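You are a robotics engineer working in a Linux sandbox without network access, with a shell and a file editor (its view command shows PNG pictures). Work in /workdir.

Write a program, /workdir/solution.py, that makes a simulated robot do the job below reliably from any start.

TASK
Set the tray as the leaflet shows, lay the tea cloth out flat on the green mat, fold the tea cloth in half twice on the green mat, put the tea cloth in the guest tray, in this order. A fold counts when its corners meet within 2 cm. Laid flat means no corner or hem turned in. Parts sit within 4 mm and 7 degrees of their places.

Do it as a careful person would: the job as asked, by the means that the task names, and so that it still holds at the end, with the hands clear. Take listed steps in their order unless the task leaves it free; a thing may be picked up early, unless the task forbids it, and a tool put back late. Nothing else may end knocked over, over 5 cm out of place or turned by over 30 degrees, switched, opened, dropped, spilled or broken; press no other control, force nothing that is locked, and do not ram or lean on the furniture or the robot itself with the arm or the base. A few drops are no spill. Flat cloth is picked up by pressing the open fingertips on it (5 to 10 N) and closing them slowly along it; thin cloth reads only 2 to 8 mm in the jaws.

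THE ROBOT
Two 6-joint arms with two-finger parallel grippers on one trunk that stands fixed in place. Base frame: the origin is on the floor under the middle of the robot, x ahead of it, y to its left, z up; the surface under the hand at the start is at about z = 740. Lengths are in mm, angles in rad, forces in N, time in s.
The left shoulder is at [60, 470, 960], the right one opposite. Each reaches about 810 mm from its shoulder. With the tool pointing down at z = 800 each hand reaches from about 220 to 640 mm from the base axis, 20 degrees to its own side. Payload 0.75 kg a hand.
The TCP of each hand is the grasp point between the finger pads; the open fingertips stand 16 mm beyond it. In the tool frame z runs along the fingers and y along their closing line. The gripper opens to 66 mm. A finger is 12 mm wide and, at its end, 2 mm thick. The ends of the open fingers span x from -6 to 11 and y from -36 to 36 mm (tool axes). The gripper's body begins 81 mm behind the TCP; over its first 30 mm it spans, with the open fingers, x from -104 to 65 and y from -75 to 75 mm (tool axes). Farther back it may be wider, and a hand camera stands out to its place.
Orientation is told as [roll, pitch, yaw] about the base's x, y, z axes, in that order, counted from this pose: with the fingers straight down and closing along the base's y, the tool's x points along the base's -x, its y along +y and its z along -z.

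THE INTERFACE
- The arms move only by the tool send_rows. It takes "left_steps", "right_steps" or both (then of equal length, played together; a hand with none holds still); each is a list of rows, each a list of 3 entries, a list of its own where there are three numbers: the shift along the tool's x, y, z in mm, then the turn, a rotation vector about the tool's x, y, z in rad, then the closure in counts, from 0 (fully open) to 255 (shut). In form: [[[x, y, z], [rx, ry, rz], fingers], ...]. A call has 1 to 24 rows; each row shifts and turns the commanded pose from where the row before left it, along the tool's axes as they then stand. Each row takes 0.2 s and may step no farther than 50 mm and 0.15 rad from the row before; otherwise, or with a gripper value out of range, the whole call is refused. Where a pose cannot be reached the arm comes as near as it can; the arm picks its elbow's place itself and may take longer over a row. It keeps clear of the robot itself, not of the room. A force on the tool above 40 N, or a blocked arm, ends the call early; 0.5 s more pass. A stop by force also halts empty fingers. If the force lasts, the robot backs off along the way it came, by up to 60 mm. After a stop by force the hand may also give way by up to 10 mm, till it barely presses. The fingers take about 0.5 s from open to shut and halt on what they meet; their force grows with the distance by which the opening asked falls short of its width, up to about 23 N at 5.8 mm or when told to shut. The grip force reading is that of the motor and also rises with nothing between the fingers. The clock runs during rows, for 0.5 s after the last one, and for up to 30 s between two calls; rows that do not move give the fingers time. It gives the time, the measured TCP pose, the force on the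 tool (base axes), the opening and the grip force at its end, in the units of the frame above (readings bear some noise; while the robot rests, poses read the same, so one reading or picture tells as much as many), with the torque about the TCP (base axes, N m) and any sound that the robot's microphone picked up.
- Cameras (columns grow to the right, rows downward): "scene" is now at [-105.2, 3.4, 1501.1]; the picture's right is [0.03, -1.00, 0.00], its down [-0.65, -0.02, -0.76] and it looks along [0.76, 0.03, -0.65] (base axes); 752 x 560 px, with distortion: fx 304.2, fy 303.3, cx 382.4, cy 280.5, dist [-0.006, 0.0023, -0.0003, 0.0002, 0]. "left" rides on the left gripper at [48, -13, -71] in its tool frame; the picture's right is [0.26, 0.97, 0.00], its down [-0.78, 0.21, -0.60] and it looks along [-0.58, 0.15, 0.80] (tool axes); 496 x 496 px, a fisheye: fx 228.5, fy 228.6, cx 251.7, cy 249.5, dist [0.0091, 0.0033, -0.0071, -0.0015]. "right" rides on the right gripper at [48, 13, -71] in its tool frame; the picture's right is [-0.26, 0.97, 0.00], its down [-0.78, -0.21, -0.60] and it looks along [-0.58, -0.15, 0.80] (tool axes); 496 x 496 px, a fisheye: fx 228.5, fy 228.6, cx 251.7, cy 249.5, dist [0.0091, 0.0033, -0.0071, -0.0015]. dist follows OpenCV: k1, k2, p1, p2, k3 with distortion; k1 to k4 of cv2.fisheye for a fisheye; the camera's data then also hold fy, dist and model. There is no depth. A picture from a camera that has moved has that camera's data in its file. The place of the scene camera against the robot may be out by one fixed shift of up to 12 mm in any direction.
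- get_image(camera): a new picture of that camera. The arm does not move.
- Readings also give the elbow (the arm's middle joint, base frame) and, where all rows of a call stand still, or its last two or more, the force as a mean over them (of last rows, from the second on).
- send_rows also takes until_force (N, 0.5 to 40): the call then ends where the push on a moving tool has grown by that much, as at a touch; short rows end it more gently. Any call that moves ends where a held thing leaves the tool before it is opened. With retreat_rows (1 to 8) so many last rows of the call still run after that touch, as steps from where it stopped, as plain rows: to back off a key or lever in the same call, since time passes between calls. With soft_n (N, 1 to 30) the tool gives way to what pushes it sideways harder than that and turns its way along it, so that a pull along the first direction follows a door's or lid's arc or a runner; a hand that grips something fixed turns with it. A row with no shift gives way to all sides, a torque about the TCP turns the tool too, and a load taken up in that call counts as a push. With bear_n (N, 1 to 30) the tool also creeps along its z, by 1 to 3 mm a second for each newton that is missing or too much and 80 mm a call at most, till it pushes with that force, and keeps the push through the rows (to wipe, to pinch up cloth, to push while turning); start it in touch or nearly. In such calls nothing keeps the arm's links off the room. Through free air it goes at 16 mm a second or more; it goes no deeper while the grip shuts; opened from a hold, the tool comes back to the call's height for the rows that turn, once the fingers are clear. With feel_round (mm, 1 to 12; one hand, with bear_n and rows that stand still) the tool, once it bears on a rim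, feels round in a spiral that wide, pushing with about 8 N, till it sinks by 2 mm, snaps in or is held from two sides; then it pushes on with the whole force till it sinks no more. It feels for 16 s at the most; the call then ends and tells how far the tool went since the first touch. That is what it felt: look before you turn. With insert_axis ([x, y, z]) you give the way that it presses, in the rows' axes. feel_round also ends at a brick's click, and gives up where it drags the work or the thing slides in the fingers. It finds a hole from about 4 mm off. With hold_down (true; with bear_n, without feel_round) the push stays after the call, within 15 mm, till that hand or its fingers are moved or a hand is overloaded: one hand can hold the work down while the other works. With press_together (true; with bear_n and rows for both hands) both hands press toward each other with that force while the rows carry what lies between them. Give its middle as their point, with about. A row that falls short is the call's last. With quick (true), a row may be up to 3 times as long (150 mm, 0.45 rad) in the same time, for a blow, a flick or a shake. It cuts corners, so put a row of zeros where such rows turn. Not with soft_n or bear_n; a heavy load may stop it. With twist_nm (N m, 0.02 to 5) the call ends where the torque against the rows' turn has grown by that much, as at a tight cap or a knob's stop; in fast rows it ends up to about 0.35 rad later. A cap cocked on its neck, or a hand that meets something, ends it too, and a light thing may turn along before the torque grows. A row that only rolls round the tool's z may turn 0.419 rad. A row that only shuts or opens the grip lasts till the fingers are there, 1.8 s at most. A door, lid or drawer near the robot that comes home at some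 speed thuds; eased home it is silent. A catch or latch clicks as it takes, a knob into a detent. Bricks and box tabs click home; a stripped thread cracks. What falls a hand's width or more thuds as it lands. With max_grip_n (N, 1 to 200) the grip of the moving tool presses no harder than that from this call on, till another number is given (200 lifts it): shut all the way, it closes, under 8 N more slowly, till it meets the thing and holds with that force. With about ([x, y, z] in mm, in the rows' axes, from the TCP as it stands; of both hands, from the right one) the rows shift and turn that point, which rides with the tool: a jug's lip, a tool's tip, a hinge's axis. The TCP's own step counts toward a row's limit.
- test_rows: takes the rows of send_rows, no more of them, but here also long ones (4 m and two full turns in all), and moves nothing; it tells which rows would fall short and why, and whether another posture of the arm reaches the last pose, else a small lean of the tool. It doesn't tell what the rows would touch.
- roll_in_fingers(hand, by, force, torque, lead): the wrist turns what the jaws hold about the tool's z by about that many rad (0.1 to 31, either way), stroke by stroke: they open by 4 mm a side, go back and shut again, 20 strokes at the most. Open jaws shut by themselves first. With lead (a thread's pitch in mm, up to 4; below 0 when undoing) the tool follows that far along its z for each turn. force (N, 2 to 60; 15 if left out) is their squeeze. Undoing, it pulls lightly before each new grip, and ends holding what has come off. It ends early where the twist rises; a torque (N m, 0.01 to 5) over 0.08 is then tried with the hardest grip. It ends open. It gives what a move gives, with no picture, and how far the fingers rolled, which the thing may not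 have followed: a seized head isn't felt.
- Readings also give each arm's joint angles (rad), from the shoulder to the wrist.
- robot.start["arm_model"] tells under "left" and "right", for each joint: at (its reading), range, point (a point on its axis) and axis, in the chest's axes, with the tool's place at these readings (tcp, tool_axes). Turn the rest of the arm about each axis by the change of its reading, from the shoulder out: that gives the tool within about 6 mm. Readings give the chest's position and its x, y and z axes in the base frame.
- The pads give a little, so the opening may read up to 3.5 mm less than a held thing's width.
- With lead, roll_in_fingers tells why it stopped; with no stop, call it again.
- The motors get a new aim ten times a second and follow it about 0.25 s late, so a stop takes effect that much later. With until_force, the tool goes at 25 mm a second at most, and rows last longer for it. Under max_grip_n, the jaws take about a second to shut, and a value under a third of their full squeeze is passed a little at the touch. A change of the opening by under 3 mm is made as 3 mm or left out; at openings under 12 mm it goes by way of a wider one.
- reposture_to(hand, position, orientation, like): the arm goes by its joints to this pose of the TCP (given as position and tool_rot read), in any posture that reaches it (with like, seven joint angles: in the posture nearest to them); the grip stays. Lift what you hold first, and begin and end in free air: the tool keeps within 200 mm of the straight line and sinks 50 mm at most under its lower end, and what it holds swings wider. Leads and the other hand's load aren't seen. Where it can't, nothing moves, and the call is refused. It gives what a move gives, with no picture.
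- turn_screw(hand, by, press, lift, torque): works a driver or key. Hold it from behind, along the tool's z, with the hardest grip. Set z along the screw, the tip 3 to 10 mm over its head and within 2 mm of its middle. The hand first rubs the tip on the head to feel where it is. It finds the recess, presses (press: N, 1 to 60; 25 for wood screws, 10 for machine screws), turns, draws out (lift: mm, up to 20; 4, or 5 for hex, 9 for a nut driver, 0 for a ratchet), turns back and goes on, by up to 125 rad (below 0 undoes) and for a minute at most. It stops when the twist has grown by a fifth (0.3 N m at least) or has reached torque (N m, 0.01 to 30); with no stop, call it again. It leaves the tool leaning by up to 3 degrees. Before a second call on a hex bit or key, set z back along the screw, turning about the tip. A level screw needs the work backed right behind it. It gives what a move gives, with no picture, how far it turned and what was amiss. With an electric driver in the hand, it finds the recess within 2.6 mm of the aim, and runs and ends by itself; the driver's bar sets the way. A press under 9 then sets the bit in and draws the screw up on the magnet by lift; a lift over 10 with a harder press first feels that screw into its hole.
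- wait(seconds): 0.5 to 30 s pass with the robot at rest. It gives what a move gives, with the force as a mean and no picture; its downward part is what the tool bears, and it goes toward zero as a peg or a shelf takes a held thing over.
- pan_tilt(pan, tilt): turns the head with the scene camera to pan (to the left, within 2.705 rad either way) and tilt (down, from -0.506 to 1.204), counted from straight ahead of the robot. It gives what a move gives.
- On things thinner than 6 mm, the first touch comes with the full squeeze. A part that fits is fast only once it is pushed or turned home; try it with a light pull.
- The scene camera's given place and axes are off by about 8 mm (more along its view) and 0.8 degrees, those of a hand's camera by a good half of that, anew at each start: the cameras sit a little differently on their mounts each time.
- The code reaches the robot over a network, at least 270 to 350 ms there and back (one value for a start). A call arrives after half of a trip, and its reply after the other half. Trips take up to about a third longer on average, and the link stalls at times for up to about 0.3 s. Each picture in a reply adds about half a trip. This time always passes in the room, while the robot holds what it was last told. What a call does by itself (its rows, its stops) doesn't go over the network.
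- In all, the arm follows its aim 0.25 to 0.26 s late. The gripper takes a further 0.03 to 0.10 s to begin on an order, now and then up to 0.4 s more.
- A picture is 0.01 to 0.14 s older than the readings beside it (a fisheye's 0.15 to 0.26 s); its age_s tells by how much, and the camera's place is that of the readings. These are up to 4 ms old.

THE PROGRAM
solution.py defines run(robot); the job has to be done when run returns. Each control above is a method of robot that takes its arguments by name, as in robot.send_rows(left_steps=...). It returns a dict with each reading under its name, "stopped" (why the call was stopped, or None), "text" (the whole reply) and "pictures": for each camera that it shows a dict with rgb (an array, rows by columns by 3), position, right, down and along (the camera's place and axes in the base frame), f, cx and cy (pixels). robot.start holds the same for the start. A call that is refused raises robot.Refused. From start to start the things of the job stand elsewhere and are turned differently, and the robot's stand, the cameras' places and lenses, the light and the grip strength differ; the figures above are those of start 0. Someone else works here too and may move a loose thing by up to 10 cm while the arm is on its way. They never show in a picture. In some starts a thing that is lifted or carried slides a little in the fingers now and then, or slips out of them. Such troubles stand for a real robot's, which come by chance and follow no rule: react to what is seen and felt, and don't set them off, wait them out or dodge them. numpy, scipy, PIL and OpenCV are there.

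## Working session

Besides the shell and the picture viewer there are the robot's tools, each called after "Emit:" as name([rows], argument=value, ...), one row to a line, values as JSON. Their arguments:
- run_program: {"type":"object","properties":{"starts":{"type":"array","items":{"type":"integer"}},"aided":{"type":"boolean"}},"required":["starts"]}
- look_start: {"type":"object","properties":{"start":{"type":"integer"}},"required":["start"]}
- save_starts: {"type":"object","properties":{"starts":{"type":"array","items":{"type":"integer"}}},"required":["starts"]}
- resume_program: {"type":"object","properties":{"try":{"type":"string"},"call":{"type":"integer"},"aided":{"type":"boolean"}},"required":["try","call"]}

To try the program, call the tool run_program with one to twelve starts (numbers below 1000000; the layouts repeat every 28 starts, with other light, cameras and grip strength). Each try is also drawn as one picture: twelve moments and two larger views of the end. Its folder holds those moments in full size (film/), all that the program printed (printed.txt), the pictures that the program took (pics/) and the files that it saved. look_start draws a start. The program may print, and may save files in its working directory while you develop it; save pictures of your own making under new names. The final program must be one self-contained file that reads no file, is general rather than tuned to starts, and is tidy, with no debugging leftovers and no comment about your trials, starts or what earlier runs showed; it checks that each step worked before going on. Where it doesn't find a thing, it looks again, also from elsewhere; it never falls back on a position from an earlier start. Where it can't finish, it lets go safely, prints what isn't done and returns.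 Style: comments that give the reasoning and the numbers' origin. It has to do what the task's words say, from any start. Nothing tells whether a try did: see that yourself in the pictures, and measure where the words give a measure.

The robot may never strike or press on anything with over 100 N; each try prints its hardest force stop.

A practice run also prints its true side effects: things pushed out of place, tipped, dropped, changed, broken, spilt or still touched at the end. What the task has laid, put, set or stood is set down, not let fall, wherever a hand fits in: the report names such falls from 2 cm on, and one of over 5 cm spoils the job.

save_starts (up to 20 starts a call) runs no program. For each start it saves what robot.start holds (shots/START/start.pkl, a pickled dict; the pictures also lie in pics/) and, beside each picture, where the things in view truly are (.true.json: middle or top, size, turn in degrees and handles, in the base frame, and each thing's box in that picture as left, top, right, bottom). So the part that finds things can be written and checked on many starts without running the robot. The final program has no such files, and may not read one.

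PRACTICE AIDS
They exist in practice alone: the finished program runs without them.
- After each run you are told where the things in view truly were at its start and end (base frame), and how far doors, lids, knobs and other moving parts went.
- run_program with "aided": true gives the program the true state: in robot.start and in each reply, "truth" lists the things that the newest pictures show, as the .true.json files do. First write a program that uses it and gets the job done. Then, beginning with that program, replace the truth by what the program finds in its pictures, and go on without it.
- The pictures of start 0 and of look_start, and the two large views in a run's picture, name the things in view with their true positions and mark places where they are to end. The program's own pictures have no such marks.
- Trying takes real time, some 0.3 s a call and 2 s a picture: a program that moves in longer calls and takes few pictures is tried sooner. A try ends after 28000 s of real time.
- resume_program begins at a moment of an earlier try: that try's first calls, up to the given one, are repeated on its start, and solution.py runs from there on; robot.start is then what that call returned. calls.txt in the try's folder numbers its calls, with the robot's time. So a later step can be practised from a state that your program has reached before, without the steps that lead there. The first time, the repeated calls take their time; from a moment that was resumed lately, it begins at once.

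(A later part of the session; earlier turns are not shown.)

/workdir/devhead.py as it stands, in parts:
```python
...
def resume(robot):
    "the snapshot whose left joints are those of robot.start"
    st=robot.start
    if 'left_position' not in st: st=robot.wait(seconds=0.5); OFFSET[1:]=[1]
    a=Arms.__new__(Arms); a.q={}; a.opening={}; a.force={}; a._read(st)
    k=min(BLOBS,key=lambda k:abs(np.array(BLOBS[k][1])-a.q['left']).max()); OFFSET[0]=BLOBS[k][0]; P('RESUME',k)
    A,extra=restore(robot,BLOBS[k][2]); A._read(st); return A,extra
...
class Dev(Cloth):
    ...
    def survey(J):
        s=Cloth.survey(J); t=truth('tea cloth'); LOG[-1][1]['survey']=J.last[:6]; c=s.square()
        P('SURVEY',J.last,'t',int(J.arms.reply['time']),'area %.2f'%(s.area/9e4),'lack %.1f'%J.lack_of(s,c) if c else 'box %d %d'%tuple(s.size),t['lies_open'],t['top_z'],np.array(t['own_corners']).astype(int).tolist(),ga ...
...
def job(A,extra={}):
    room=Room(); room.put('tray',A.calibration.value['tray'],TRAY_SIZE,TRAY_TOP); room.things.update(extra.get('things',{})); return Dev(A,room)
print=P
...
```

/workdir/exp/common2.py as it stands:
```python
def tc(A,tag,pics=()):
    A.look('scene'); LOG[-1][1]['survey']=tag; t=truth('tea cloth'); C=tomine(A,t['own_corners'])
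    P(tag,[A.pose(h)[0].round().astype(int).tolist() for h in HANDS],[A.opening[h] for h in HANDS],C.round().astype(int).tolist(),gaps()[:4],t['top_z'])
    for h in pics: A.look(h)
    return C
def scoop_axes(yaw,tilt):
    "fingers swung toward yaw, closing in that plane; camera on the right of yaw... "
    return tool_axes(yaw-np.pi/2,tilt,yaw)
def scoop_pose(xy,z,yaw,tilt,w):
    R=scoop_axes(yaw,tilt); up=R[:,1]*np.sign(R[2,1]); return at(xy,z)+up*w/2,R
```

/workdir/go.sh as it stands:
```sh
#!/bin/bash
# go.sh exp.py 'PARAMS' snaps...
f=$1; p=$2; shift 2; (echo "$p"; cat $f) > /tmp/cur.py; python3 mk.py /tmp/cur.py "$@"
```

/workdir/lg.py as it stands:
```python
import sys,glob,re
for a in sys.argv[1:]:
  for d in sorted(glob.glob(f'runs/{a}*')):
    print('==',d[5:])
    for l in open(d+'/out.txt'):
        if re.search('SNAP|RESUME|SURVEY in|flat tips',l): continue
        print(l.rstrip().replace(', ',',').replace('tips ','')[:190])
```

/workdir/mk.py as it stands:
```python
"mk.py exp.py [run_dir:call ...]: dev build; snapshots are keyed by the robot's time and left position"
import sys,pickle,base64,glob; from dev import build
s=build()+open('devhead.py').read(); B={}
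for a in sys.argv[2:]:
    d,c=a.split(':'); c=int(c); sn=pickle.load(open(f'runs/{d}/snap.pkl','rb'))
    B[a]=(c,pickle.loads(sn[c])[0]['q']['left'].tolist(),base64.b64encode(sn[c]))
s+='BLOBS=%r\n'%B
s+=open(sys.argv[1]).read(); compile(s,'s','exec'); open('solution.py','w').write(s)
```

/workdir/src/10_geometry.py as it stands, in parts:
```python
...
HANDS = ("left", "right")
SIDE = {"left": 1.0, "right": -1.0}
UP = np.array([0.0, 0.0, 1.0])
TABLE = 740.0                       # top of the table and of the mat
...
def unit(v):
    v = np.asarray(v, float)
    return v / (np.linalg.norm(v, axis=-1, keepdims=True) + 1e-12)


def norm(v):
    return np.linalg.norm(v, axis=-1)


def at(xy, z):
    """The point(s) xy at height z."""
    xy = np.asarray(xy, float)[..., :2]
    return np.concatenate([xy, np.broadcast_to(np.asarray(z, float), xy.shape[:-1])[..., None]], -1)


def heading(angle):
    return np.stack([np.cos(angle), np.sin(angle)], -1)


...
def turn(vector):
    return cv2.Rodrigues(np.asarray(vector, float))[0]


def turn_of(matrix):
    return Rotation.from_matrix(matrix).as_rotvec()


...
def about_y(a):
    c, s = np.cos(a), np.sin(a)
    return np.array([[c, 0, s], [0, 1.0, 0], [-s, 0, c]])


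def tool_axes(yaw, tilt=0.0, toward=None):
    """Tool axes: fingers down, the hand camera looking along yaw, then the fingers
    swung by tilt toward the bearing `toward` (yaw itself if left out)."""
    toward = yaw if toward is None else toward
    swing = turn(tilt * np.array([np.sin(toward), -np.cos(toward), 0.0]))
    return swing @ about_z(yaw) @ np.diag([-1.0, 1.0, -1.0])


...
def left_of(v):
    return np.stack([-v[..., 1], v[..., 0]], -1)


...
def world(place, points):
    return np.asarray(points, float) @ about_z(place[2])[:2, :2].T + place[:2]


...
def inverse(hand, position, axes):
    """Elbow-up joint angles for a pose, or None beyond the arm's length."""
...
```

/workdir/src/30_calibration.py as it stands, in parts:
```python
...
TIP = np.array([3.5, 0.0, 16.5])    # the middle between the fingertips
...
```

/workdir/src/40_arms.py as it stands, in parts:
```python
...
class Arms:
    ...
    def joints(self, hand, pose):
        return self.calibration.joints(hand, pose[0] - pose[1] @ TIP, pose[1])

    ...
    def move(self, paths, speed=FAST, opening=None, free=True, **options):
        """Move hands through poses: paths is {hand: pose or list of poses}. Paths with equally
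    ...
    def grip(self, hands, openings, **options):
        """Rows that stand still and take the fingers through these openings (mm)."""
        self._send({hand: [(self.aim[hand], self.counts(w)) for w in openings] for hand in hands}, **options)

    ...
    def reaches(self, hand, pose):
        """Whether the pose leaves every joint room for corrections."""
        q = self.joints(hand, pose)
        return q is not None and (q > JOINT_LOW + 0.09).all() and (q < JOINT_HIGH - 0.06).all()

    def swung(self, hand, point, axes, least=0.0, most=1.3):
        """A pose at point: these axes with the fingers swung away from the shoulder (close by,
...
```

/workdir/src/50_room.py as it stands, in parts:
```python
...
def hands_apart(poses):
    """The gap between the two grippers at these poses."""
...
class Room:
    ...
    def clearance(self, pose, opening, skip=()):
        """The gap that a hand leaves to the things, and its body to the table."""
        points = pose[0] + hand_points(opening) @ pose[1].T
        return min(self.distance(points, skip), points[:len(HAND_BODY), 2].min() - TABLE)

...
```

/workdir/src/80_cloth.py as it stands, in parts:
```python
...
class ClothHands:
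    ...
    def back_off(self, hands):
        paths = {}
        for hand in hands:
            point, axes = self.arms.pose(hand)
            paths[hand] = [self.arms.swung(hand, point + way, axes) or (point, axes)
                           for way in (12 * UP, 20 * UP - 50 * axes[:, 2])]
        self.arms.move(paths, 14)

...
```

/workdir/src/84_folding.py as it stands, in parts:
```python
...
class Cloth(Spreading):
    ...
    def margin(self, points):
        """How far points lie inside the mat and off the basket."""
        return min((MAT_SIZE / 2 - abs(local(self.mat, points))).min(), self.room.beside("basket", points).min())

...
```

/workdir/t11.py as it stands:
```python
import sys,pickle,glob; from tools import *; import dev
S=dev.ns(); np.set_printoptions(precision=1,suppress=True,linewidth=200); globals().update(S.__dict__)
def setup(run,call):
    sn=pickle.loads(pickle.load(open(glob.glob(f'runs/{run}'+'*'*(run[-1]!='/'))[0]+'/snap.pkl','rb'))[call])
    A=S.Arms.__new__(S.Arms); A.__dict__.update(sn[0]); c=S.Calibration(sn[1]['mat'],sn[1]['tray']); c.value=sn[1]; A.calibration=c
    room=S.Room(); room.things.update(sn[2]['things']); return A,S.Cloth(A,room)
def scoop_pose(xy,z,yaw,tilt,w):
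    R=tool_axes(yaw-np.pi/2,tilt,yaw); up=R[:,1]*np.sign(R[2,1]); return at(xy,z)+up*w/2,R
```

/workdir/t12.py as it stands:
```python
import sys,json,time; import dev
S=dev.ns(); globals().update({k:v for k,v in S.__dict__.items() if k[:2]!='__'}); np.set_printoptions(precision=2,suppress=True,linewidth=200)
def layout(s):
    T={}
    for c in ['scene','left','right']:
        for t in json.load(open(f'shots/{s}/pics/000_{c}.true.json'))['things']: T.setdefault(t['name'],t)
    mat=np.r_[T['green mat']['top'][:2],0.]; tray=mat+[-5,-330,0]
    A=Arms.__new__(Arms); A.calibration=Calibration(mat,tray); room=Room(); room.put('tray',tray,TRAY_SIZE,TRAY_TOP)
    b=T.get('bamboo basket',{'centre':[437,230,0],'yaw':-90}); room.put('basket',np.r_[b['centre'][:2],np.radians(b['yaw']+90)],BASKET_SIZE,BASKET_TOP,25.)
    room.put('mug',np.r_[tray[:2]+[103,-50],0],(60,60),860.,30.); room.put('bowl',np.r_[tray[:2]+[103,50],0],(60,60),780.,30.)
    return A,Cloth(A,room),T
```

```bash
cd /workdir; cat > t13.py <<'E'
exec(open('t12.py').read())
PSI,TILT,INS,LEAN,PULL,L0=[float(a) for a in sys.argv[1:7]]
def flipped(R,U,share):
    y=R[:,1]*np.sign(R[2,1]); return turn(2*share*np.arccos(y@U)*unit(np.cross(y,U)))@R
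def check(A,J,c,al,K,pull=PULL):
    Sh=HANDS[K=='left']; u=heading(al); v=-SIDE[K]*left_of(u); O=c-150*u+75*v; U,V=at(u,0.),at(v,0.)
    pt=lambda a,b,z: at(O+a*u-b*v,TABLE+z)
    KR=lambda l: turn(-l*np.cross(UP,V))@tool_axes(al+np.pi)
    k0=A.swung(K,pt(INS,141,3),KR(L0),most=.2)
    if not k0: return 'k'
    if J.room.clearance(k0,40.)<3: return 'K'
    yaw=al+SIDE[K]*PSI
    R=tool_axes(yaw+SIDE[Sh]*np.pi/2,TILT,yaw); up=R[:,1]*np.sign(R[2,1]); ss=[(pt(0,70,z)+at(a*heading(yaw),0.)+up*22,R) for a,z in ((-35,10),(8,2))]
    k1=A.swung(K,pt(INS,121,85),KR(LEAN))
    if not k1 or not all(A.reaches(Sh,p) for p in ss): return 's'
    if min(J.room.clearance(p,45.) for p in ss)<3: return 'r'
    if min(hands_apart([p,k1]) for p in ss)<6: return 'h'
    worst=0
    for th in np.radians([30,60,90,120,150,180]):
        if th<=np.pi/2: a=-pull+15*(1-th/1.57); z=45+90*th/(np.pi/2)
        else: a=-pull+195*np.sin(th-np.pi/2); z=10+125*np.cos(th-np.pi/2)
        d=-U*np.cos(th)+UP*np.sin(th); ps=pt(a,45,z); pk=pt(a,130,z)-(INS-18)*d
        RS,RK=flipped(R,U,th/np.pi),flipped(KR(LEAN),U,th/np.pi); s=A.swung(Sh,ps,RS); k=A.swung(K,pk,RK)
        if not s or not k: return 'f'
        worst=max(worst,norm(turn_of(k[1]@RK.T)),norm(turn_of(s[1]@RS.T)))
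        if hands_apart([s,k])<3: return 'H'
        if min(J.room.clearance(p,0.) for p in (s,k))<2: return 'R'
    return str(int(np.clip(round(10*worst),0,9)))
for s in (22,1,8,2,7,15,23):
    A,J,T=layout(s); print('layout',s,J.mat)
    for K in HANDS:
      for deg in (-15,0,20,40):
        al=np.radians(deg)*SIDE[K]; row=[]
        for x in range(-20,61,20):
            o=''
            for y in range(100,-101,-20):
                c=J.mat[:2]+[x,y]; rim=world(np.r_[c,al],np.concatenate([np.linspace([-150,s_*75],[110,s_*75],5) for s_ in (-1,1)]))
                o+='.' if J.margin(rim)<5 else check(A,J,c,al,K)
            row.append(o)
        if any(ch.isdigit() for ch in ''.join(row)) or deg==0: print(K[0],'%3d'%deg,' '.join(row))
E
time python3 t13.py .7 .65 35 .6 0 .15 2>&1
```

```text
layout 22 [465.  30.   0.]
l   0 rssssssssss hhsssssssss hhhssssssss hhhhsssssss shhhhssssss
r   0 sssssssssss sssssssssss sssssssssss ssssssssssh ssssssssshh
layout 1 [465. -70.   0.]
l   0 Kssssssssrr Ksssssssssh Ksssssssssk Ksssssssssk Ksssssssskk
r   0 ssssssssrrs ssssssshhhs sssssshhhss ssssshhhhss sssshhhhsss
layout 8 [465. -70.   0.]
l   0 ...KKssssrr ...KKsssssh ....Ksssssk ....Ksssssk ...Kssssskk
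r   0 ...sssssrrs ...sssshhhs ....sshhhss ....shhhhss ...shhhhsss
layout 2 [415.  80.   0.]
l   0 ....KKKKKKK ....Kssssss ....Kssssss ....Kssssss ....Kssssss
r   0 ....KKKKKKK ....rrrrrss ....sssssss ....sssssss ....sssssss
layout 7 [515. -70.   0.]
l   0 Ksssssssssk Ksssssssskk Ksssssssskk Kssssssskkk Ksssssskkkk
r   0 sssssshhhss ssssshhhhss sssshhhhsss sssshhhhsss sssshhhssss
layout 15 [ 415. -120.    0.]
l   0 KKKKKKKKKKk srrrrrrrrkk sssssrrrrkk sssssssrrkk sssssssskkk
r   0 KKKKKKKKKKs sssssssrsss ssssssrssss sssssrrssss sssshhhssss
layout 23 [ 415. -170.    0.]
l   0 ..KKKKKkkkk ..KKrrrkkkk ..KKrrrkkkk ..KKrrkkkkk ..Kssskkkkk
r   0 ..KKKKKssss ..ssrssssss ..ssrssssss ..srrssssss ..rhsssssss
real	0m4.610s
user	0m3.683s
sys	0m0.245s
```

```bash
cd /workdir; python3 - <<'E' 2>&1
exec(open('t12.py').read())
A,J,T=layout(1); K='left'; Sh='right'; al=0.
for c in ([465,-70],[485,-110],[465,-30]):
  c=np.array(c,float); u=heading(al); v=-SIDE[K]*left_of(u); O=c-150*u+75*v; U,V=at(u,0.),at(v,0.); pt=lambda a,b,z: at(O+a*u-b*v,TABLE+z)
  KR=lambda l: turn(-l*np.cross(UP,V))@tool_axes(al+np.pi)
  print(c,[inverse(K,pt(45,121,85),KR(l)) for l in (0,.3,.6)])
  for psi in (-.4,0,.35,.7,1.1,1.5):
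    yaw=al+psi; R=tool_axes(yaw-np.pi/2,.65,yaw); up=R[:,1]*np.sign(R[2,1]); p=(pt(0,70,2)+at(8*heading(yaw),0.)+up*22,R)
    print('  ',psi,inverse(Sh,p[0]-R@TIP,R),'room %d'%J.room.clearance(p,45.),[[round(hands_apart([p,(pt(i,121,85),KR(l))])) for i in (30,45,60)] for l in (.3,.6)])
E
```

```text
[465. -70.] [array([-1.03,  0.98,  0.76,  0.  ,  1.4 ,  2.12]), array([-0.97,  0.77,  1.2 , -0.21,  0.93,  2.28]), array([-0.9 ,  0.68,  1.48, -0.67,  0.6 ,  2.72])]
   -0.4 [ 1.22  0.75  1.61 -0.8   1.   -2.57] room 15 [[-27, -21, -12], [4, 10, 16]]
   0 [ 1.21  0.66  1.8  -1.04  0.71 -2.68] room 31 [[-9, -5, 7], [5, 6, 10]]
   0.35 [ 1.15  0.6   1.94 -1.33  0.47 -2.72] room 27 [[-12, -1, 10], [-1, 3, 16]]
   0.7 [ 1.07  0.56  2.02 -1.82  0.23 -2.58] room 32 [[-9, 0, 9], [-3, 7, 18]]
   1.1 [ 0.96  0.56  2.03  2.41  0.13 -0.95] room 32 [[-8, -3, 3], [0, 6, 12]]
   1.5 [ 0.86  0.59  1.96  1.46  0.37 -0.41] room 32 [[-10, -9, -2], [-2, -1, 1]]
[ 485. -110.] [None, array([-0.98,  0.96,  0.83, -0.19,  1.1 ,  2.23]), array([-0.92,  0.82,  1.21, -0.56,  0.7 ,  2.58])]
   -0.4 [ 1.15  0.68  1.75 -0.87  0.91 -2.54] room 32 [[-27, -21, -12], [4, 10, 16]]
   0 [ 1.12  0.6   1.93 -1.16  0.64 -2.62] room 32 [[-9, -5, 7], [5, 6, 10]]
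   0.35 [ 1.06  0.55  2.05 -1.53  0.41 -2.59] room 32 [[-12, -1, 10], [-1, 3, 16]]
   0.7 [ 0.97  0.52  2.12 -2.25  0.21 -2.24] room 32 [[-9, 0, 9], [-3, 7, 18]]
   1.1 [ 0.84  0.52  2.11  2.26  0.2  -0.91] room 32 [[-8, -3, 3], [0, 6, 12]]
   1.5 [ 0.74  0.56  2.02  1.46  0.43 -0.52] room 32 [[-10, -9, -2], [-2, -1, 1]]
[465. -30.] [array([-0.99,  0.82,  1.08,  0.  ,  1.24,  2.15]), array([-0.92,  0.67,  1.4 , -0.24,  0.85,  2.36]), array([-0.85,  0.6 ,  1.64, -0.76,  0.57,  2.88])]
   -0.4 [ 1.25  0.84  1.4  -0.75  1.09 -2.64] room 15 [[-27, -21, -12], [4, 10, 16]]
   0 [ 1.24  0.74  1.62 -0.94  0.79 -2.78] room 31 [[-9, -5, 7], [5, 6, 10]]
   0.35 [ 1.19  0.67  1.77 -1.15  0.52 -2.89] room 27 [[-12, -1, 10], [-1, 3, 16]]
   0.7 [ 1.12  0.63  1.87 -1.43  0.25 -2.95] room 32 [[-9, 0, 9], [-3, 7, 18]]
   1.1 [ 1.02  0.62  1.89  1.91  0.05 -0.41] room 32 [[-8, -3, 3], [0, 6, 12]]
   1.5 [ 0.92  0.65  1.83  1.29  0.35 -0.18] room 32 [[-10, -9, -2], [-2, -1, 1]]
```

```bash
cd /workdir; sed -i 's/worst=max(worst,norm(turn_of(k\[1\]@RK.T)),norm(turn_of(s\[1\]@RS.T)))/worst=max(worst,norm(turn_of(k[1]@RK.T)))/; s/return str(int(np.clip(round(10\*worst),0,9)))/return "w" if worst>.3 else str(int(np.clip(round(10*(s[1][:,2]@U))+4,0,9)))/; s/for p in ss)<6: return .h./for p in ss)<3: return "h"/' t13.py; time python3 t13.py 0 .62 50 .55 0 .2 2>&1
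```

```text
layout 22 [465.  30.   0.]
l   0 ssssssssrrr sssssssssrr ssssssssssH sssssssssss sssssssssss
r   0 rrrrrrrssss rrrrrrsssss HHHHHssssss HHHHsssssss HHsssssssss
layout 1 [465. -70.   0.]
l   0 Kssrrrrrrrr Ksssrrrrrrr KssssHHHHHk KsssssHHHHk KssssssHHkk
r   0 rrsssssssss rssssssssss sssssssssss sssssssssss sssssssssss
layout 8 [465. -70.   0.]
l   0 ...KKKrrrrr ...KKKrrrrr ....KHHHHHk ....KsHHHHk ...KKssHHkk
r   0 ...ssssssss ...ssssssss ....sssssss ....sssssss ...ssssssss
layout 2 [415.  80.   0.]
l   0 ....KKssrrr ....KKsssrr ....KKssssr ....KKsssss ....KKsssss
r   0 ....rrrrrrr ....rrrrrrs ....rrrrrrs ....rrrrrss ....rrrrsss
layout 7 [515. -70.   0.]
l   0 KssssHHHHHk KssssssHHkk KsssssssHkk Kssssssskkk Ksssssskkkk
r   0 sssssssssss sssssssssss sssssssssss sssssssssss sssssssssss
layout 15 [ 415. -120.    0.]
l   0 rrrrrrrrrKk rrrrrrrrrrk rrrrrrrrrkk srrrrrrrrkk ssrrrrrrkkk
r   0 rssssssssss sssssssssss sssssssssss sssssssssss sssssssssss
layout 23 [ 415. -170.    0.]
l   0 ..KKrrKKkkk ..KKrrrkkkk ..KKrrrkkkk ..KKrrkkkkk ..KKrrkkkkk
r   0 ..ssssssssK ..sssssssss ..sssssssss ..sssssssss ..sssssssss
real	0m3.510s
user	0m3.536s
sys	0m0.070s
```

```bash
cd /workdir; python3 lg.py 059 060 061 062 063 065 | cut -c1-200 | grep -v "^\[[0-9]*\] real"; cat exp/e39.py
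```

```text
== 059_start22
[141] > second_fold
[142] before [[291,641,985],[292,-640,987]] w [31.9,32.6] C [[443,-126,742],[446,-119,747],[444,172,742],[439,172,741]] [8,5,298,291] 756.00
[145] press ('l','x -0.8 y -0.7 z 3.1 roll -0.4 tilt 2 F 8 up -2') ('r','x -2.2 y 1.6 z 1.9 roll 0.2 tilt 34 F 6 up -2')
[146] press [[435,23,743],[327,31,745]] w [48.8,48.6] C [[443,-126,743],[445,-120,747],[444,173,742],[439,172,741]] [6,5,298,293] 755.00
[151] shut [[436,21,743],[330,33,746]] w [3.7,6.6] C [[424,-118,743],[429,-105,747],[460,148,741],[450,155,741]] [14,12,274,255] 765.00
[155] l20 [[433,24,755],[327,28,758]] w [2.2,2.2] C [[420,-116,742],[425,-103,746],[447,154,741],[437,162,741]] [14,13,279,258] 769.00
[159] half [[433,24,826],[325,31,832]] w [2.2,2.2] C [[412,-78,741],[425,-58,743],[435,112,741],[417,119,741]] [24,19,197,170] 843.00
[165] hang [[436,169,916],[329,173,919]] w [2.2,2.2] C [[329,151,741],[435,156,786],[425,182,785],[274,204,741]] [106,152,76,28] 930.00
[170] laid [[438,-15,751],[331,-3,753]] w [2.2,2.2] C [[343,153,741],[446,79,741],[452,117,741],[270,162,745]] [127,187,73,38] 770.00
[177] SURVEY second t 403 area 0.33 box 224 188 0.36 778.00 [[344,159,741],[449,81,741],[456,121,741],[270,168,745]] [131,192,75,41,118,199]
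== 060_start22
[141] > second_fold
[144] press ('l','x -0.4 y -1.0 z 3.0 roll -0.3 tilt 2 F 7 up -2') ('r','x -1.6 y 2.9 z 2.0 roll 0.5 tilt 34 F 5 up -2')
[145] press [[435,22,743],[327,32,746]] w [64.9,64.7] C [[442,-126,743],[444,-120,747],[445,172,742],[440,172,741]] [6,5,298,292] 755.00
[147] w14 [[434,21,743],[328,34,746]] w [13.2,12.5] C [[444,-103,742],[445,-97,747],[456,139,742],[450,140,741]] [6,6,243,236] 769.00
[149] shut [[434,20,743],[329,35,746]] w [3.7,4.0] C [[442,-100,742],[443,-93,746],[458,134,741],[452,136,741]] [7,6,236,227] 771.00
[151] gather [array([-23.,-23., 33., 32.]),array([-26.,-27., 38., 36.])]
[156] hang [[435,171,913],[330,170,918]] w [3.3,3.3] C [[452,173,791],[454,143,804],[430,171,796],[409,173,788]] [30,21,43,37] 941.00
[165] SURVEY second t 401 area 0.26 box 169 159 0.27 780.00 [[445,75,741],[453,42,741],[454,104,741],[432,89,741]] [34,27,19,62,30,51]
== 061_start22
[141] > second_fold
[148] press ('l','x -5.3 y -7.1 z 3.2 roll -1.3 tilt 0 F 17 up -12') ('r','x -4.1 y 7.9 z 2.3 roll 0.8 tilt 34 F 15 up -13')
[149] press [[437,17,743],[329,37,746]] w [49.1,49.1] C [[436,-129,743],[439,-123,747],[452,168,742],[447,167,741]] [7,5,296,291] 755.00
[151] w14 [[440,17,743],[332,39,745]] w [13.4,12.3] C [[428,-124,741],[436,-113,746],[460,147,741],[453,149,741]] [14,7,274,261] 758.00
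[153] shut [[440,17,743],[332,39,745]] w [4.0,6.6] C [[428,-124,741],[437,-113,747],[459,147,741],[451,149,741]] [14,8,274,261] 759.00
[155] gather [array([ -5.,-10., 21., 18.]),array([ -5.,-10., 21., 18.])]
[160] hang [[434,168,919],[328,169,919]] w [2.2,3.5] C [[326,135,741],[440,145,789],[421,168,788],[373,171,763]] [114,48,59,30] 933.00
[169] SURVEY second t 399 area 0.29 box 183 198 0.32 769.00 [[308,144,741],[444,90,741],[428,121,741],[352,141,754]] [146,79,44,35,122,105]
== 062_start22
[141] > second_fold
[144] press ('l','x -2.5 y -3.8 z 3.3 roll -0.7 tilt 0 F 6 up -2') ('r','x -1.7 y 4.0 z 2.0 roll 0.6 tilt 34 F 6 up -2')
[145] press [61.8,61.8] across [ 145.  138. -153. -151.] along [78. 80. 47. 42.] z [-1.  3. -2. -3.] max 299 755.00
[148] shut [4.4,4.2] across [ 124.  112. -128. -127.] along [74. 77. 51. 46.] z [-1.  2. -2. -3.] max 253 769.00
[150] hang [4.2,3.5] across [12. 19. -5. -1.] along [47. 55. 34. 19.] z [-138. -120. -133. -135.] max 41 933.00
[152] Traceback (most recent call last):
  File "solution.py",line 1580,in go
    try: f(Rec(robot))
         ~^^^^^^^^^^^^
  File "solution.py",line 1658,in run
    J.fold=fold; J.second_fold(s); J.survey()
                 ~~~~~~~~~~~~~^^^
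  File "solution.py",line 1603,in f
    self.last=name; return getattr(Cloth,name)(self,*a,**k)
                           ~~~~~~~~~~~~~~~~~~~^^^^^^^^^^^^^
  File "solution.py",line 1544,in second_fold
    self.fold(*plan)
    ~~~~~~~~~^^^^^^^
  File "solution.py",line 1654,in fold
    lay(80,.75); rel('lean',1); drag(15,750); rel('low'); lift(); rel('hang2')
    ~~~^^^^^^^^
  File "solution.py",line 1649,in lay
    pair.go([pair.station(crease+[100,0],915,tr),down[0]+[0,0,25,0,0]],14); A.grip(HANDS,[0]*3)
    ~~~~~~~^^^^^^^^^^^^^^^^^^^^^^^^^^^^^^^^^^^^^^^^^^^^^^^^^^^^^^^^^^^^^^^
  File "solution.py",line 1061,in go
    self.arms.move(paths,speed,**options)
    ~~~~~~~~~~~~~~^^^^^^^^^^^^^^^^^^^^^^^^^
  File "solution.py",line 627,in move
    raise Trouble("the hands would touch each other")
<run_path>.Trouble: the hands would touch each other

== 063_start22
[141] > second_fold
[143] press ('l','x -2.4 y -1.5 z 3.3 roll -0.3 tilt 0 F 6 up -2') ('r','x -3.1 y 5.3 z 2.1 roll 0.7 tilt 34 F 5 up -2')
[144] press [61.8,61.6] across [ 152.  145. -146. -145.] along [65. 68. 60. 55.] z [-1.  3. -2. -3.] max 298 755.00
[147] shut [2.9,2.2] across [ 129.  105.  -99. -119.] along [66. 70. 81. 66.] z [-1.  3. -3. -3.] max 248 767.00
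[149] hang [2.9,2.2] across [  9.  27. -10. -26.] along [45. 53. 78. 50.] z [-136. -110.  -95. -132.] max 53 931.00
[153] Traceback (most recent call last):
  File "solution.py",line 1583,in go
    try: f(Rec(robot))
         ~^^^^^^^^^^^^
  File "solution.py",line 1661,in run
    J.fold=fold; J.second_fold(s); J.survey()
                 ~~~~~~~~~~~~~^^^
  File "solution.py",line 1606,in f
    self.last=name; return getattr(Cloth,name)(self,*a,**k)
                           ~~~~~~~~~~~~~~~~~~~^^^^^^^^^^^^^
  File "solution.py",line 1547,in second_fold
    self.fold(*plan)
    ~~~~~~~~~^^^^^^^
  File "solution.py",line 1657,in fold
    lay(80,.75); rel('lean',1); drag(15,750); rel('low'); lift(); rel('hang2')
    ~~~^^^^^^^^
  File "solution.py",line 1654,in lay
    A.move({h:[(p,about_y(-lean*k)@R) for (p,R),k in zip(paths[h],sh)] for h in HANDS},10)
    ~~~~~~^^^^^^^^^^^^^^^^^^^^^^^^^^^^^^^^^^^^^^^^^^^^^^^^^^^^^^^^^^^^^^^^^^^^^^^^^^^^^^^^
  File "solution.py",line 627,in move
    raise Trouble("the hands would touch each other")
<run_path>.Trouble: the hands would touch each other

== 065_start22
[174] > second_fold
[177] press ('l','x -0.1 y -4.6 z 3.5 roll -0.9 tilt 0 F 7 up -2') ('r','x -2.6 y 0.4 z 1.9 roll 0.2 tilt 34 F 5 up -2')
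[178] press [62.0,62.0] across [ 150.  137. -155. -147.] along [71. 72. 50. 58.] z [-0.  4. -3. -3.] max 306 755.00
[180] w42 [42.2,41.8] across [ 140.  127. -143. -136.] along [73. 73. 52. 60.] z [-0.  3. -3. -3.] max 283 759.00
[184] w14 [12.3,12.1] across [ 133.  118. -130. -124.] along [67. 68. 64. 67.] z [-1.  3. -3. -3.] max 263 761.00
[188] shut [8.4,2.9] across [ 131.  115. -132. -126.] along [66. 68. 61. 64.] z [-2.  1. -4. -4.] max 263 765.00
[192] hang [8.1,2.9] across [ 1. 22. -7. -3.] along [49. 59. 45. 45.] z [-140. -114. -139. -140.] max 32 930.00
[196] Traceback (most recent call last):
  File "solution.py",line 1583,in go
    try: f(Rec(robot))
         ~^^^^^^^^^^^^
  File "solution.py",line 1662,in run
    J.fold=fold; J.second_fold(s); J.survey()
                 ~~~~~~~~~~~~~^^^
  File "solution.py",line 1606,in f
    self.last=name; return getattr(Cloth,name)(self,*a,**k)
                           ~~~~~~~~~~~~~~~~~~~^^^^^^^^^^^^^
  File "solution.py",line 1547,in second_fold
    self.fold(*plan)
    ~~~~~~~~~^^^^^^^
  File "solution.py",line 1658,in fold
    lay(60,.75); rel('lean',1); drag(15,750); rel('low'); lift(); rel('hang2')
    ~~~^^^^^^^^
  File "solution.py",line 1655,in lay
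    A.move({h:[(p,about_y(-lean*k)@R) for (p,R),k in zip(paths[h],sh)] for h in HANDS},10)
    ~~~~~~^^^^^^^^^^^^^^^^^^^^^^^^^^^^^^^^^^^^^^^^^^^^^^^^^^^^^^^^^^^^^^^^^^^^^^^^^^^^^^^^
  File "solution.py",line 627,in move
    raise Trouble("the hands would touch each other")
<run_path>.Trouble: the hands would touch each other

@harness
def run(robot):
    A,x=resume(robot); J=job(A,x); s=J.survey()
    globals().update(FOLD_GRIP=W,FOLD_INSET=INS)
    def fold(poses,crease,turned,way):
        def rel(tag,pics=0):
            A.look('scene'); LOG[-1][1]['survey']=tag; t=truth('tea cloth'); C=tomine(A,t['own_corners']); l,r=[A.pose(h)[0] for h in HANDS]; u=unit((l-r)[:2]); D=C-(l+r)/2
            P(tag,[A.opening[h] for h in HANDS],'across',(D[:,:2]@-left_of(u)).round(),'along',(D[:,:2]@u).round(),'z',D[:,2].round(),'max',max(gaps()),t['top_z'])
            if pics: A.look('left'); A.look('right')
        nh=min(poses,key=lambda h:poses[h][0][0]); poses[nh]=J.touching(nh,poses[nh][0][:2]+3*heading(yaw_of(poses[nh][1])),yaw_of(poses[nh][1]),W,.78) or poses[nh]
        J.come_over({h:(p+30*UP,R) for h,(p,R) in poses.items()},W); J.last='second'; J.bear_down(poses,F); rel('press')
        A.glide(poses,np.linspace(W,42,5)[1:]); rel('w42',1); A.glide(poses,np.linspace(42,14,7)[1:]); rel('w14',1); A.grip(poses,[0,0]); rel('shut',1)
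        pair=Pair(A,J.room,poses); s=pair.start.copy(); tr=wrap(np.pi/2-s[3])
        pair.go([pair.station(s[:2],915)],12); rel('hang'); pair.go([pair.station(s[:2]+[50*k,0],915,tr*k) for k in np.linspace(0,1,7)[1:]],14)
        way=np.array([-1.,0]); crease=np.array([320.,10])
        def lay(brush,lean,L=125.,zend=20):
            a=np.linspace(0,np.pi/2,10); d=(1-np.sin(a))*L+(1-a/a[-1])*brush; z=TABLE+zend+(L+5-zend)*np.cos(a)*(1-.25*np.sin(2*a))
            down=np.array([pair.station(crease-k*way,h,tr) for k,h in zip(d,z)])
            pair.go([pair.station(crease+[100,0],915,tr),down[0]+[0,0,25,0,0]],14); A.grip(HANDS,[0]*3)
            paths=pair.paths(down); sh=np.minimum(np.linspace(0,1.3,len(down)),1)
            A.move({h:[(p,about_y(-lean*k)@R) for (p,R),k in zip(paths[h],sh)] for h in HANDS},10)
        def drag(d,z): A.move({h:(at(A.pose(h)[0][:2]+d*way,z),A.pose(h)[1]) for h in HANDS},8)
        def lift(): pair.go([pair.station(crease+[40,0],830,tr),pair.station(crease+[90,0],915,tr)],12)
        lay(60,.75); rel('lean',1); drag(15,750); rel('low'); lift(); rel('hang2')
        lay(60,0); rel('plain'); drag(15,750); rel('low'); lift()
        lay(30,.75); rel('short'); drag(15,750); rel('low')
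        J.let_go(HANDS); rel('free')
    J.fold=fold; J.second_fold(s); J.survey()
```

```bash
cd /workdir; cat > exp/e44.py <<'E'
@harness
def run(robot):
    A,x=resume(robot); J=job(A,x); held,foot=x['held'],x['foot']; C=tc(A,'start')
    RK=tool_axes(-np.pi/2,.4)
    def both(X,y,z,th):
        "th: 0 flap level, pi/2 hanging"
        d=np.array([0,-np.cos(th),np.sin(th)]); ps=np.array([X,y,TABLE+z]); pk=ps-[SPAN,0,0]-DS*d; s=th/1.57
        S=A.swung('right',ps,scoop_axes(np.pi/2,.7*(1-s))); K=A.swung('left',pk,turn([-.8*s,0,0])@about_y(-.35)@RK)
        return {'right':S,'left':K}
    def go(pts,v=12):
        ps=[both(*p) for p in pts]; A.move({h:[p[h] for p in ps] for h in HANDS},v)
    X=405; L=262
    go([(X-10,-105,70,.4),(X,-110,140,1.1),(X,-90,220,1.57),(X,-70,L+25,1.57),(X,-130,L+25,1.57),(X,YF-60,L+15,1.57)]); A.grip(HANDS,[0]*5); tc(A,'hang',HANDS)
    go([(X,YF-20,L-5,1.57),(X,YF+40,L-20,1.57)]); tc(A,'brush')
    go([(X,YF+100,L*.82,1.57),(X,YF+150,L*.69,1.57),(X,YF+205,135,1.57)]); C=tc(A,'top',HANDS)
    for k,angles in enumerate(((0,20,40),(55,70),(80,90))):
        f=C[foot].mean(0); end=np.array([f[0]-GX,f[1]+GY]); cy=f[1]+150
        go([(X+(end[0]-X)*min(1,a/60),cy+(end[1]-cy)*np.sin(np.radians(a)),16+(130-16)*np.cos(np.radians(a)),1.57*(1-a/90)) for a in angles],8); C=tc(A,'arc%d'%k,HANDS)
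    A.grip(HANDS,[24.]); J.back_off(HANDS); tc(A,'free',HANDS); J.survey()
E
cat exp/common2.py exp/e44.py > /tmp/e.py; ./go.sh /tmp/e.py 'SPAN=88;DS=10;YF=-130;GX=42;GY=32' 067_start22:168
python3 - <<'E' 2>&1
exec(open('t11.py').read())
A,J=setup('067_start22',168); exec(open('exp/common2.py').read()); SPAN=88;DS=10;YF=-130; RK=tool_axes(-np.pi/2,.4)
def both(X,y,z,th):
        d=np.array([0,-np.cos(th),np.sin(th)]); ps=np.array([X,y,TABLE+z]); pk=ps-[SPAN,0,0]-DS*d; s=th/1.57
        S=A.swung('right',ps,scoop_axes(np.pi/2,.7*(1-s))); K=A.swung('left',pk,turn([-.8*s,0,0])@about_y(-.35)@RK)
        return {'right':S,'left':K}
X=405;L=262
for p in [(X-10,-105,70,.4),(X,-110,140,1.1),(X,-90,220,1.57),(X,-70,L+25,1.57),(X,-130,L+25,1.57),(X,YF-60,L+15,1.57),(X,YF+40,L-20,1.57),(X,YF+205,135,1.57),(X,-20,120,1.2),(X,-70,70,.5),(X,-98,16,0)]:
    b=both(*p); print(p,[A.joints(h,b[h]) if b[h] else None for h in HANDS],all(b.values()) and (round(hands_apart(list(b.values()))),round(J.room.clearance(b['left'],0.))))
E
```

```text
(395, -105, 70, 0.4) [array([-1.2,  0.7,  1.5,  0.3,  0.3,  0.2]), array([0.6, 0.5, 1.8, 0.7, 0.7, 0.1])] (19, 28)
(405, -110, 140, 1.1) [array([-1.1,  0.6,  1.4, -0.2,  0.3,  0.5]), array([0.7, 0.5, 1.5, 0.2, 1.1, 0.7])] (9, 54)
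(405, -90, 220, 1.57) [array([-1.1,  0.4,  1.6, -0.4,  0.3,  0.7]), array([0.8, 0.6, 1. , 0. , 1.6, 0.9])] (7, 103)
(405, -70, 287, 1.57) [array([-1.1,  0.3,  1.6, -0.5,  0.3,  0.7]), array([0.9, 0.7, 0.6, 0. , 1.8, 0.9])] (8, 157)
(405, -130, 287, 1.57) [array([-1.1,  0.4,  1.4, -0.3,  0.3,  0.6]), array([0.8, 0.5, 1. , 0. , 1.7, 0.8])] (13, 151)
(405, -190, 277, 1.57) [array([-1.2,  0.6,  1.1, -0.1,  0.3,  0.4]), array([0.7, 0.3, 1.3, 0. , 1.6, 0.7])] (14, 138)
(405, -90, 242, 1.57) [array([-1.1,  0.4,  1.6, -0.4,  0.3,  0.7]), array([0.8, 0.6, 0.9, 0. , 1.6, 0.9])] (8, 118)
(405, 75, 135, 1.57) [array([-0.8,  0.3,  2.3, -2.3,  0.5,  2.8]), array([1. , 1. , 0.6, 0. , 1.3, 1. ])] (10, 48)
(405, -20, 120, 1.2) [array([-1. ,  0.4,  1.8, -0.5,  0.3,  0.8]), array([0.9, 0.8, 1. , 0.1, 1.2, 0.9])] (1, 56)
(405, -70, 70, 0.5) [array([-1.1,  0.6,  1.6,  0.1,  0.3,  0.4]), array([0.7, 0.6, 1.6, 0.6, 0.7, 0.3])] (14, 40)
(405, -98, 16, 0) [array([-1.2,  0.9,  1.3,  0.3,  0.5,  0.2]), array([ 0.6,  0.7,  1.8,  1.2,  0.6, -0.4])] (20, 29)
```

```bash
cd /workdir && ls && wc -l src/*.py
```

```text
brief.py
carve.py
chain.py
colstat.py
crop.py
dev.py
devhead.py
edges.py
errmodel.py
exp
fin.py
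fingerfit.py
fric.py
fric2.py
go.sh
kin.py
lev.py
lg.py
lib0.py
lsall.py
mk.py
pics
posefit.py
runs
shots
show.py
solution.py
src
start0
surv.py
t1.py
t10.py
t11.py
t12.py
t13.py
t2.py
t3.py
t4.py
t5.py
t6.py
t7.py
t8.py
t9.py
t_acc.py
t_cal.py
tools.py
v
  146 src/10_geometry.py
  162 src/20_pictures.py
  180 src/30_calibration.py
  282 src/40_arms.py
   92 src/50_room.py
  140 src/70_seeing_cloth.py
  218 src/80_cloth.py
  231 src/82_spreading.py
   96 src/84_folding.py
 1547 total
```

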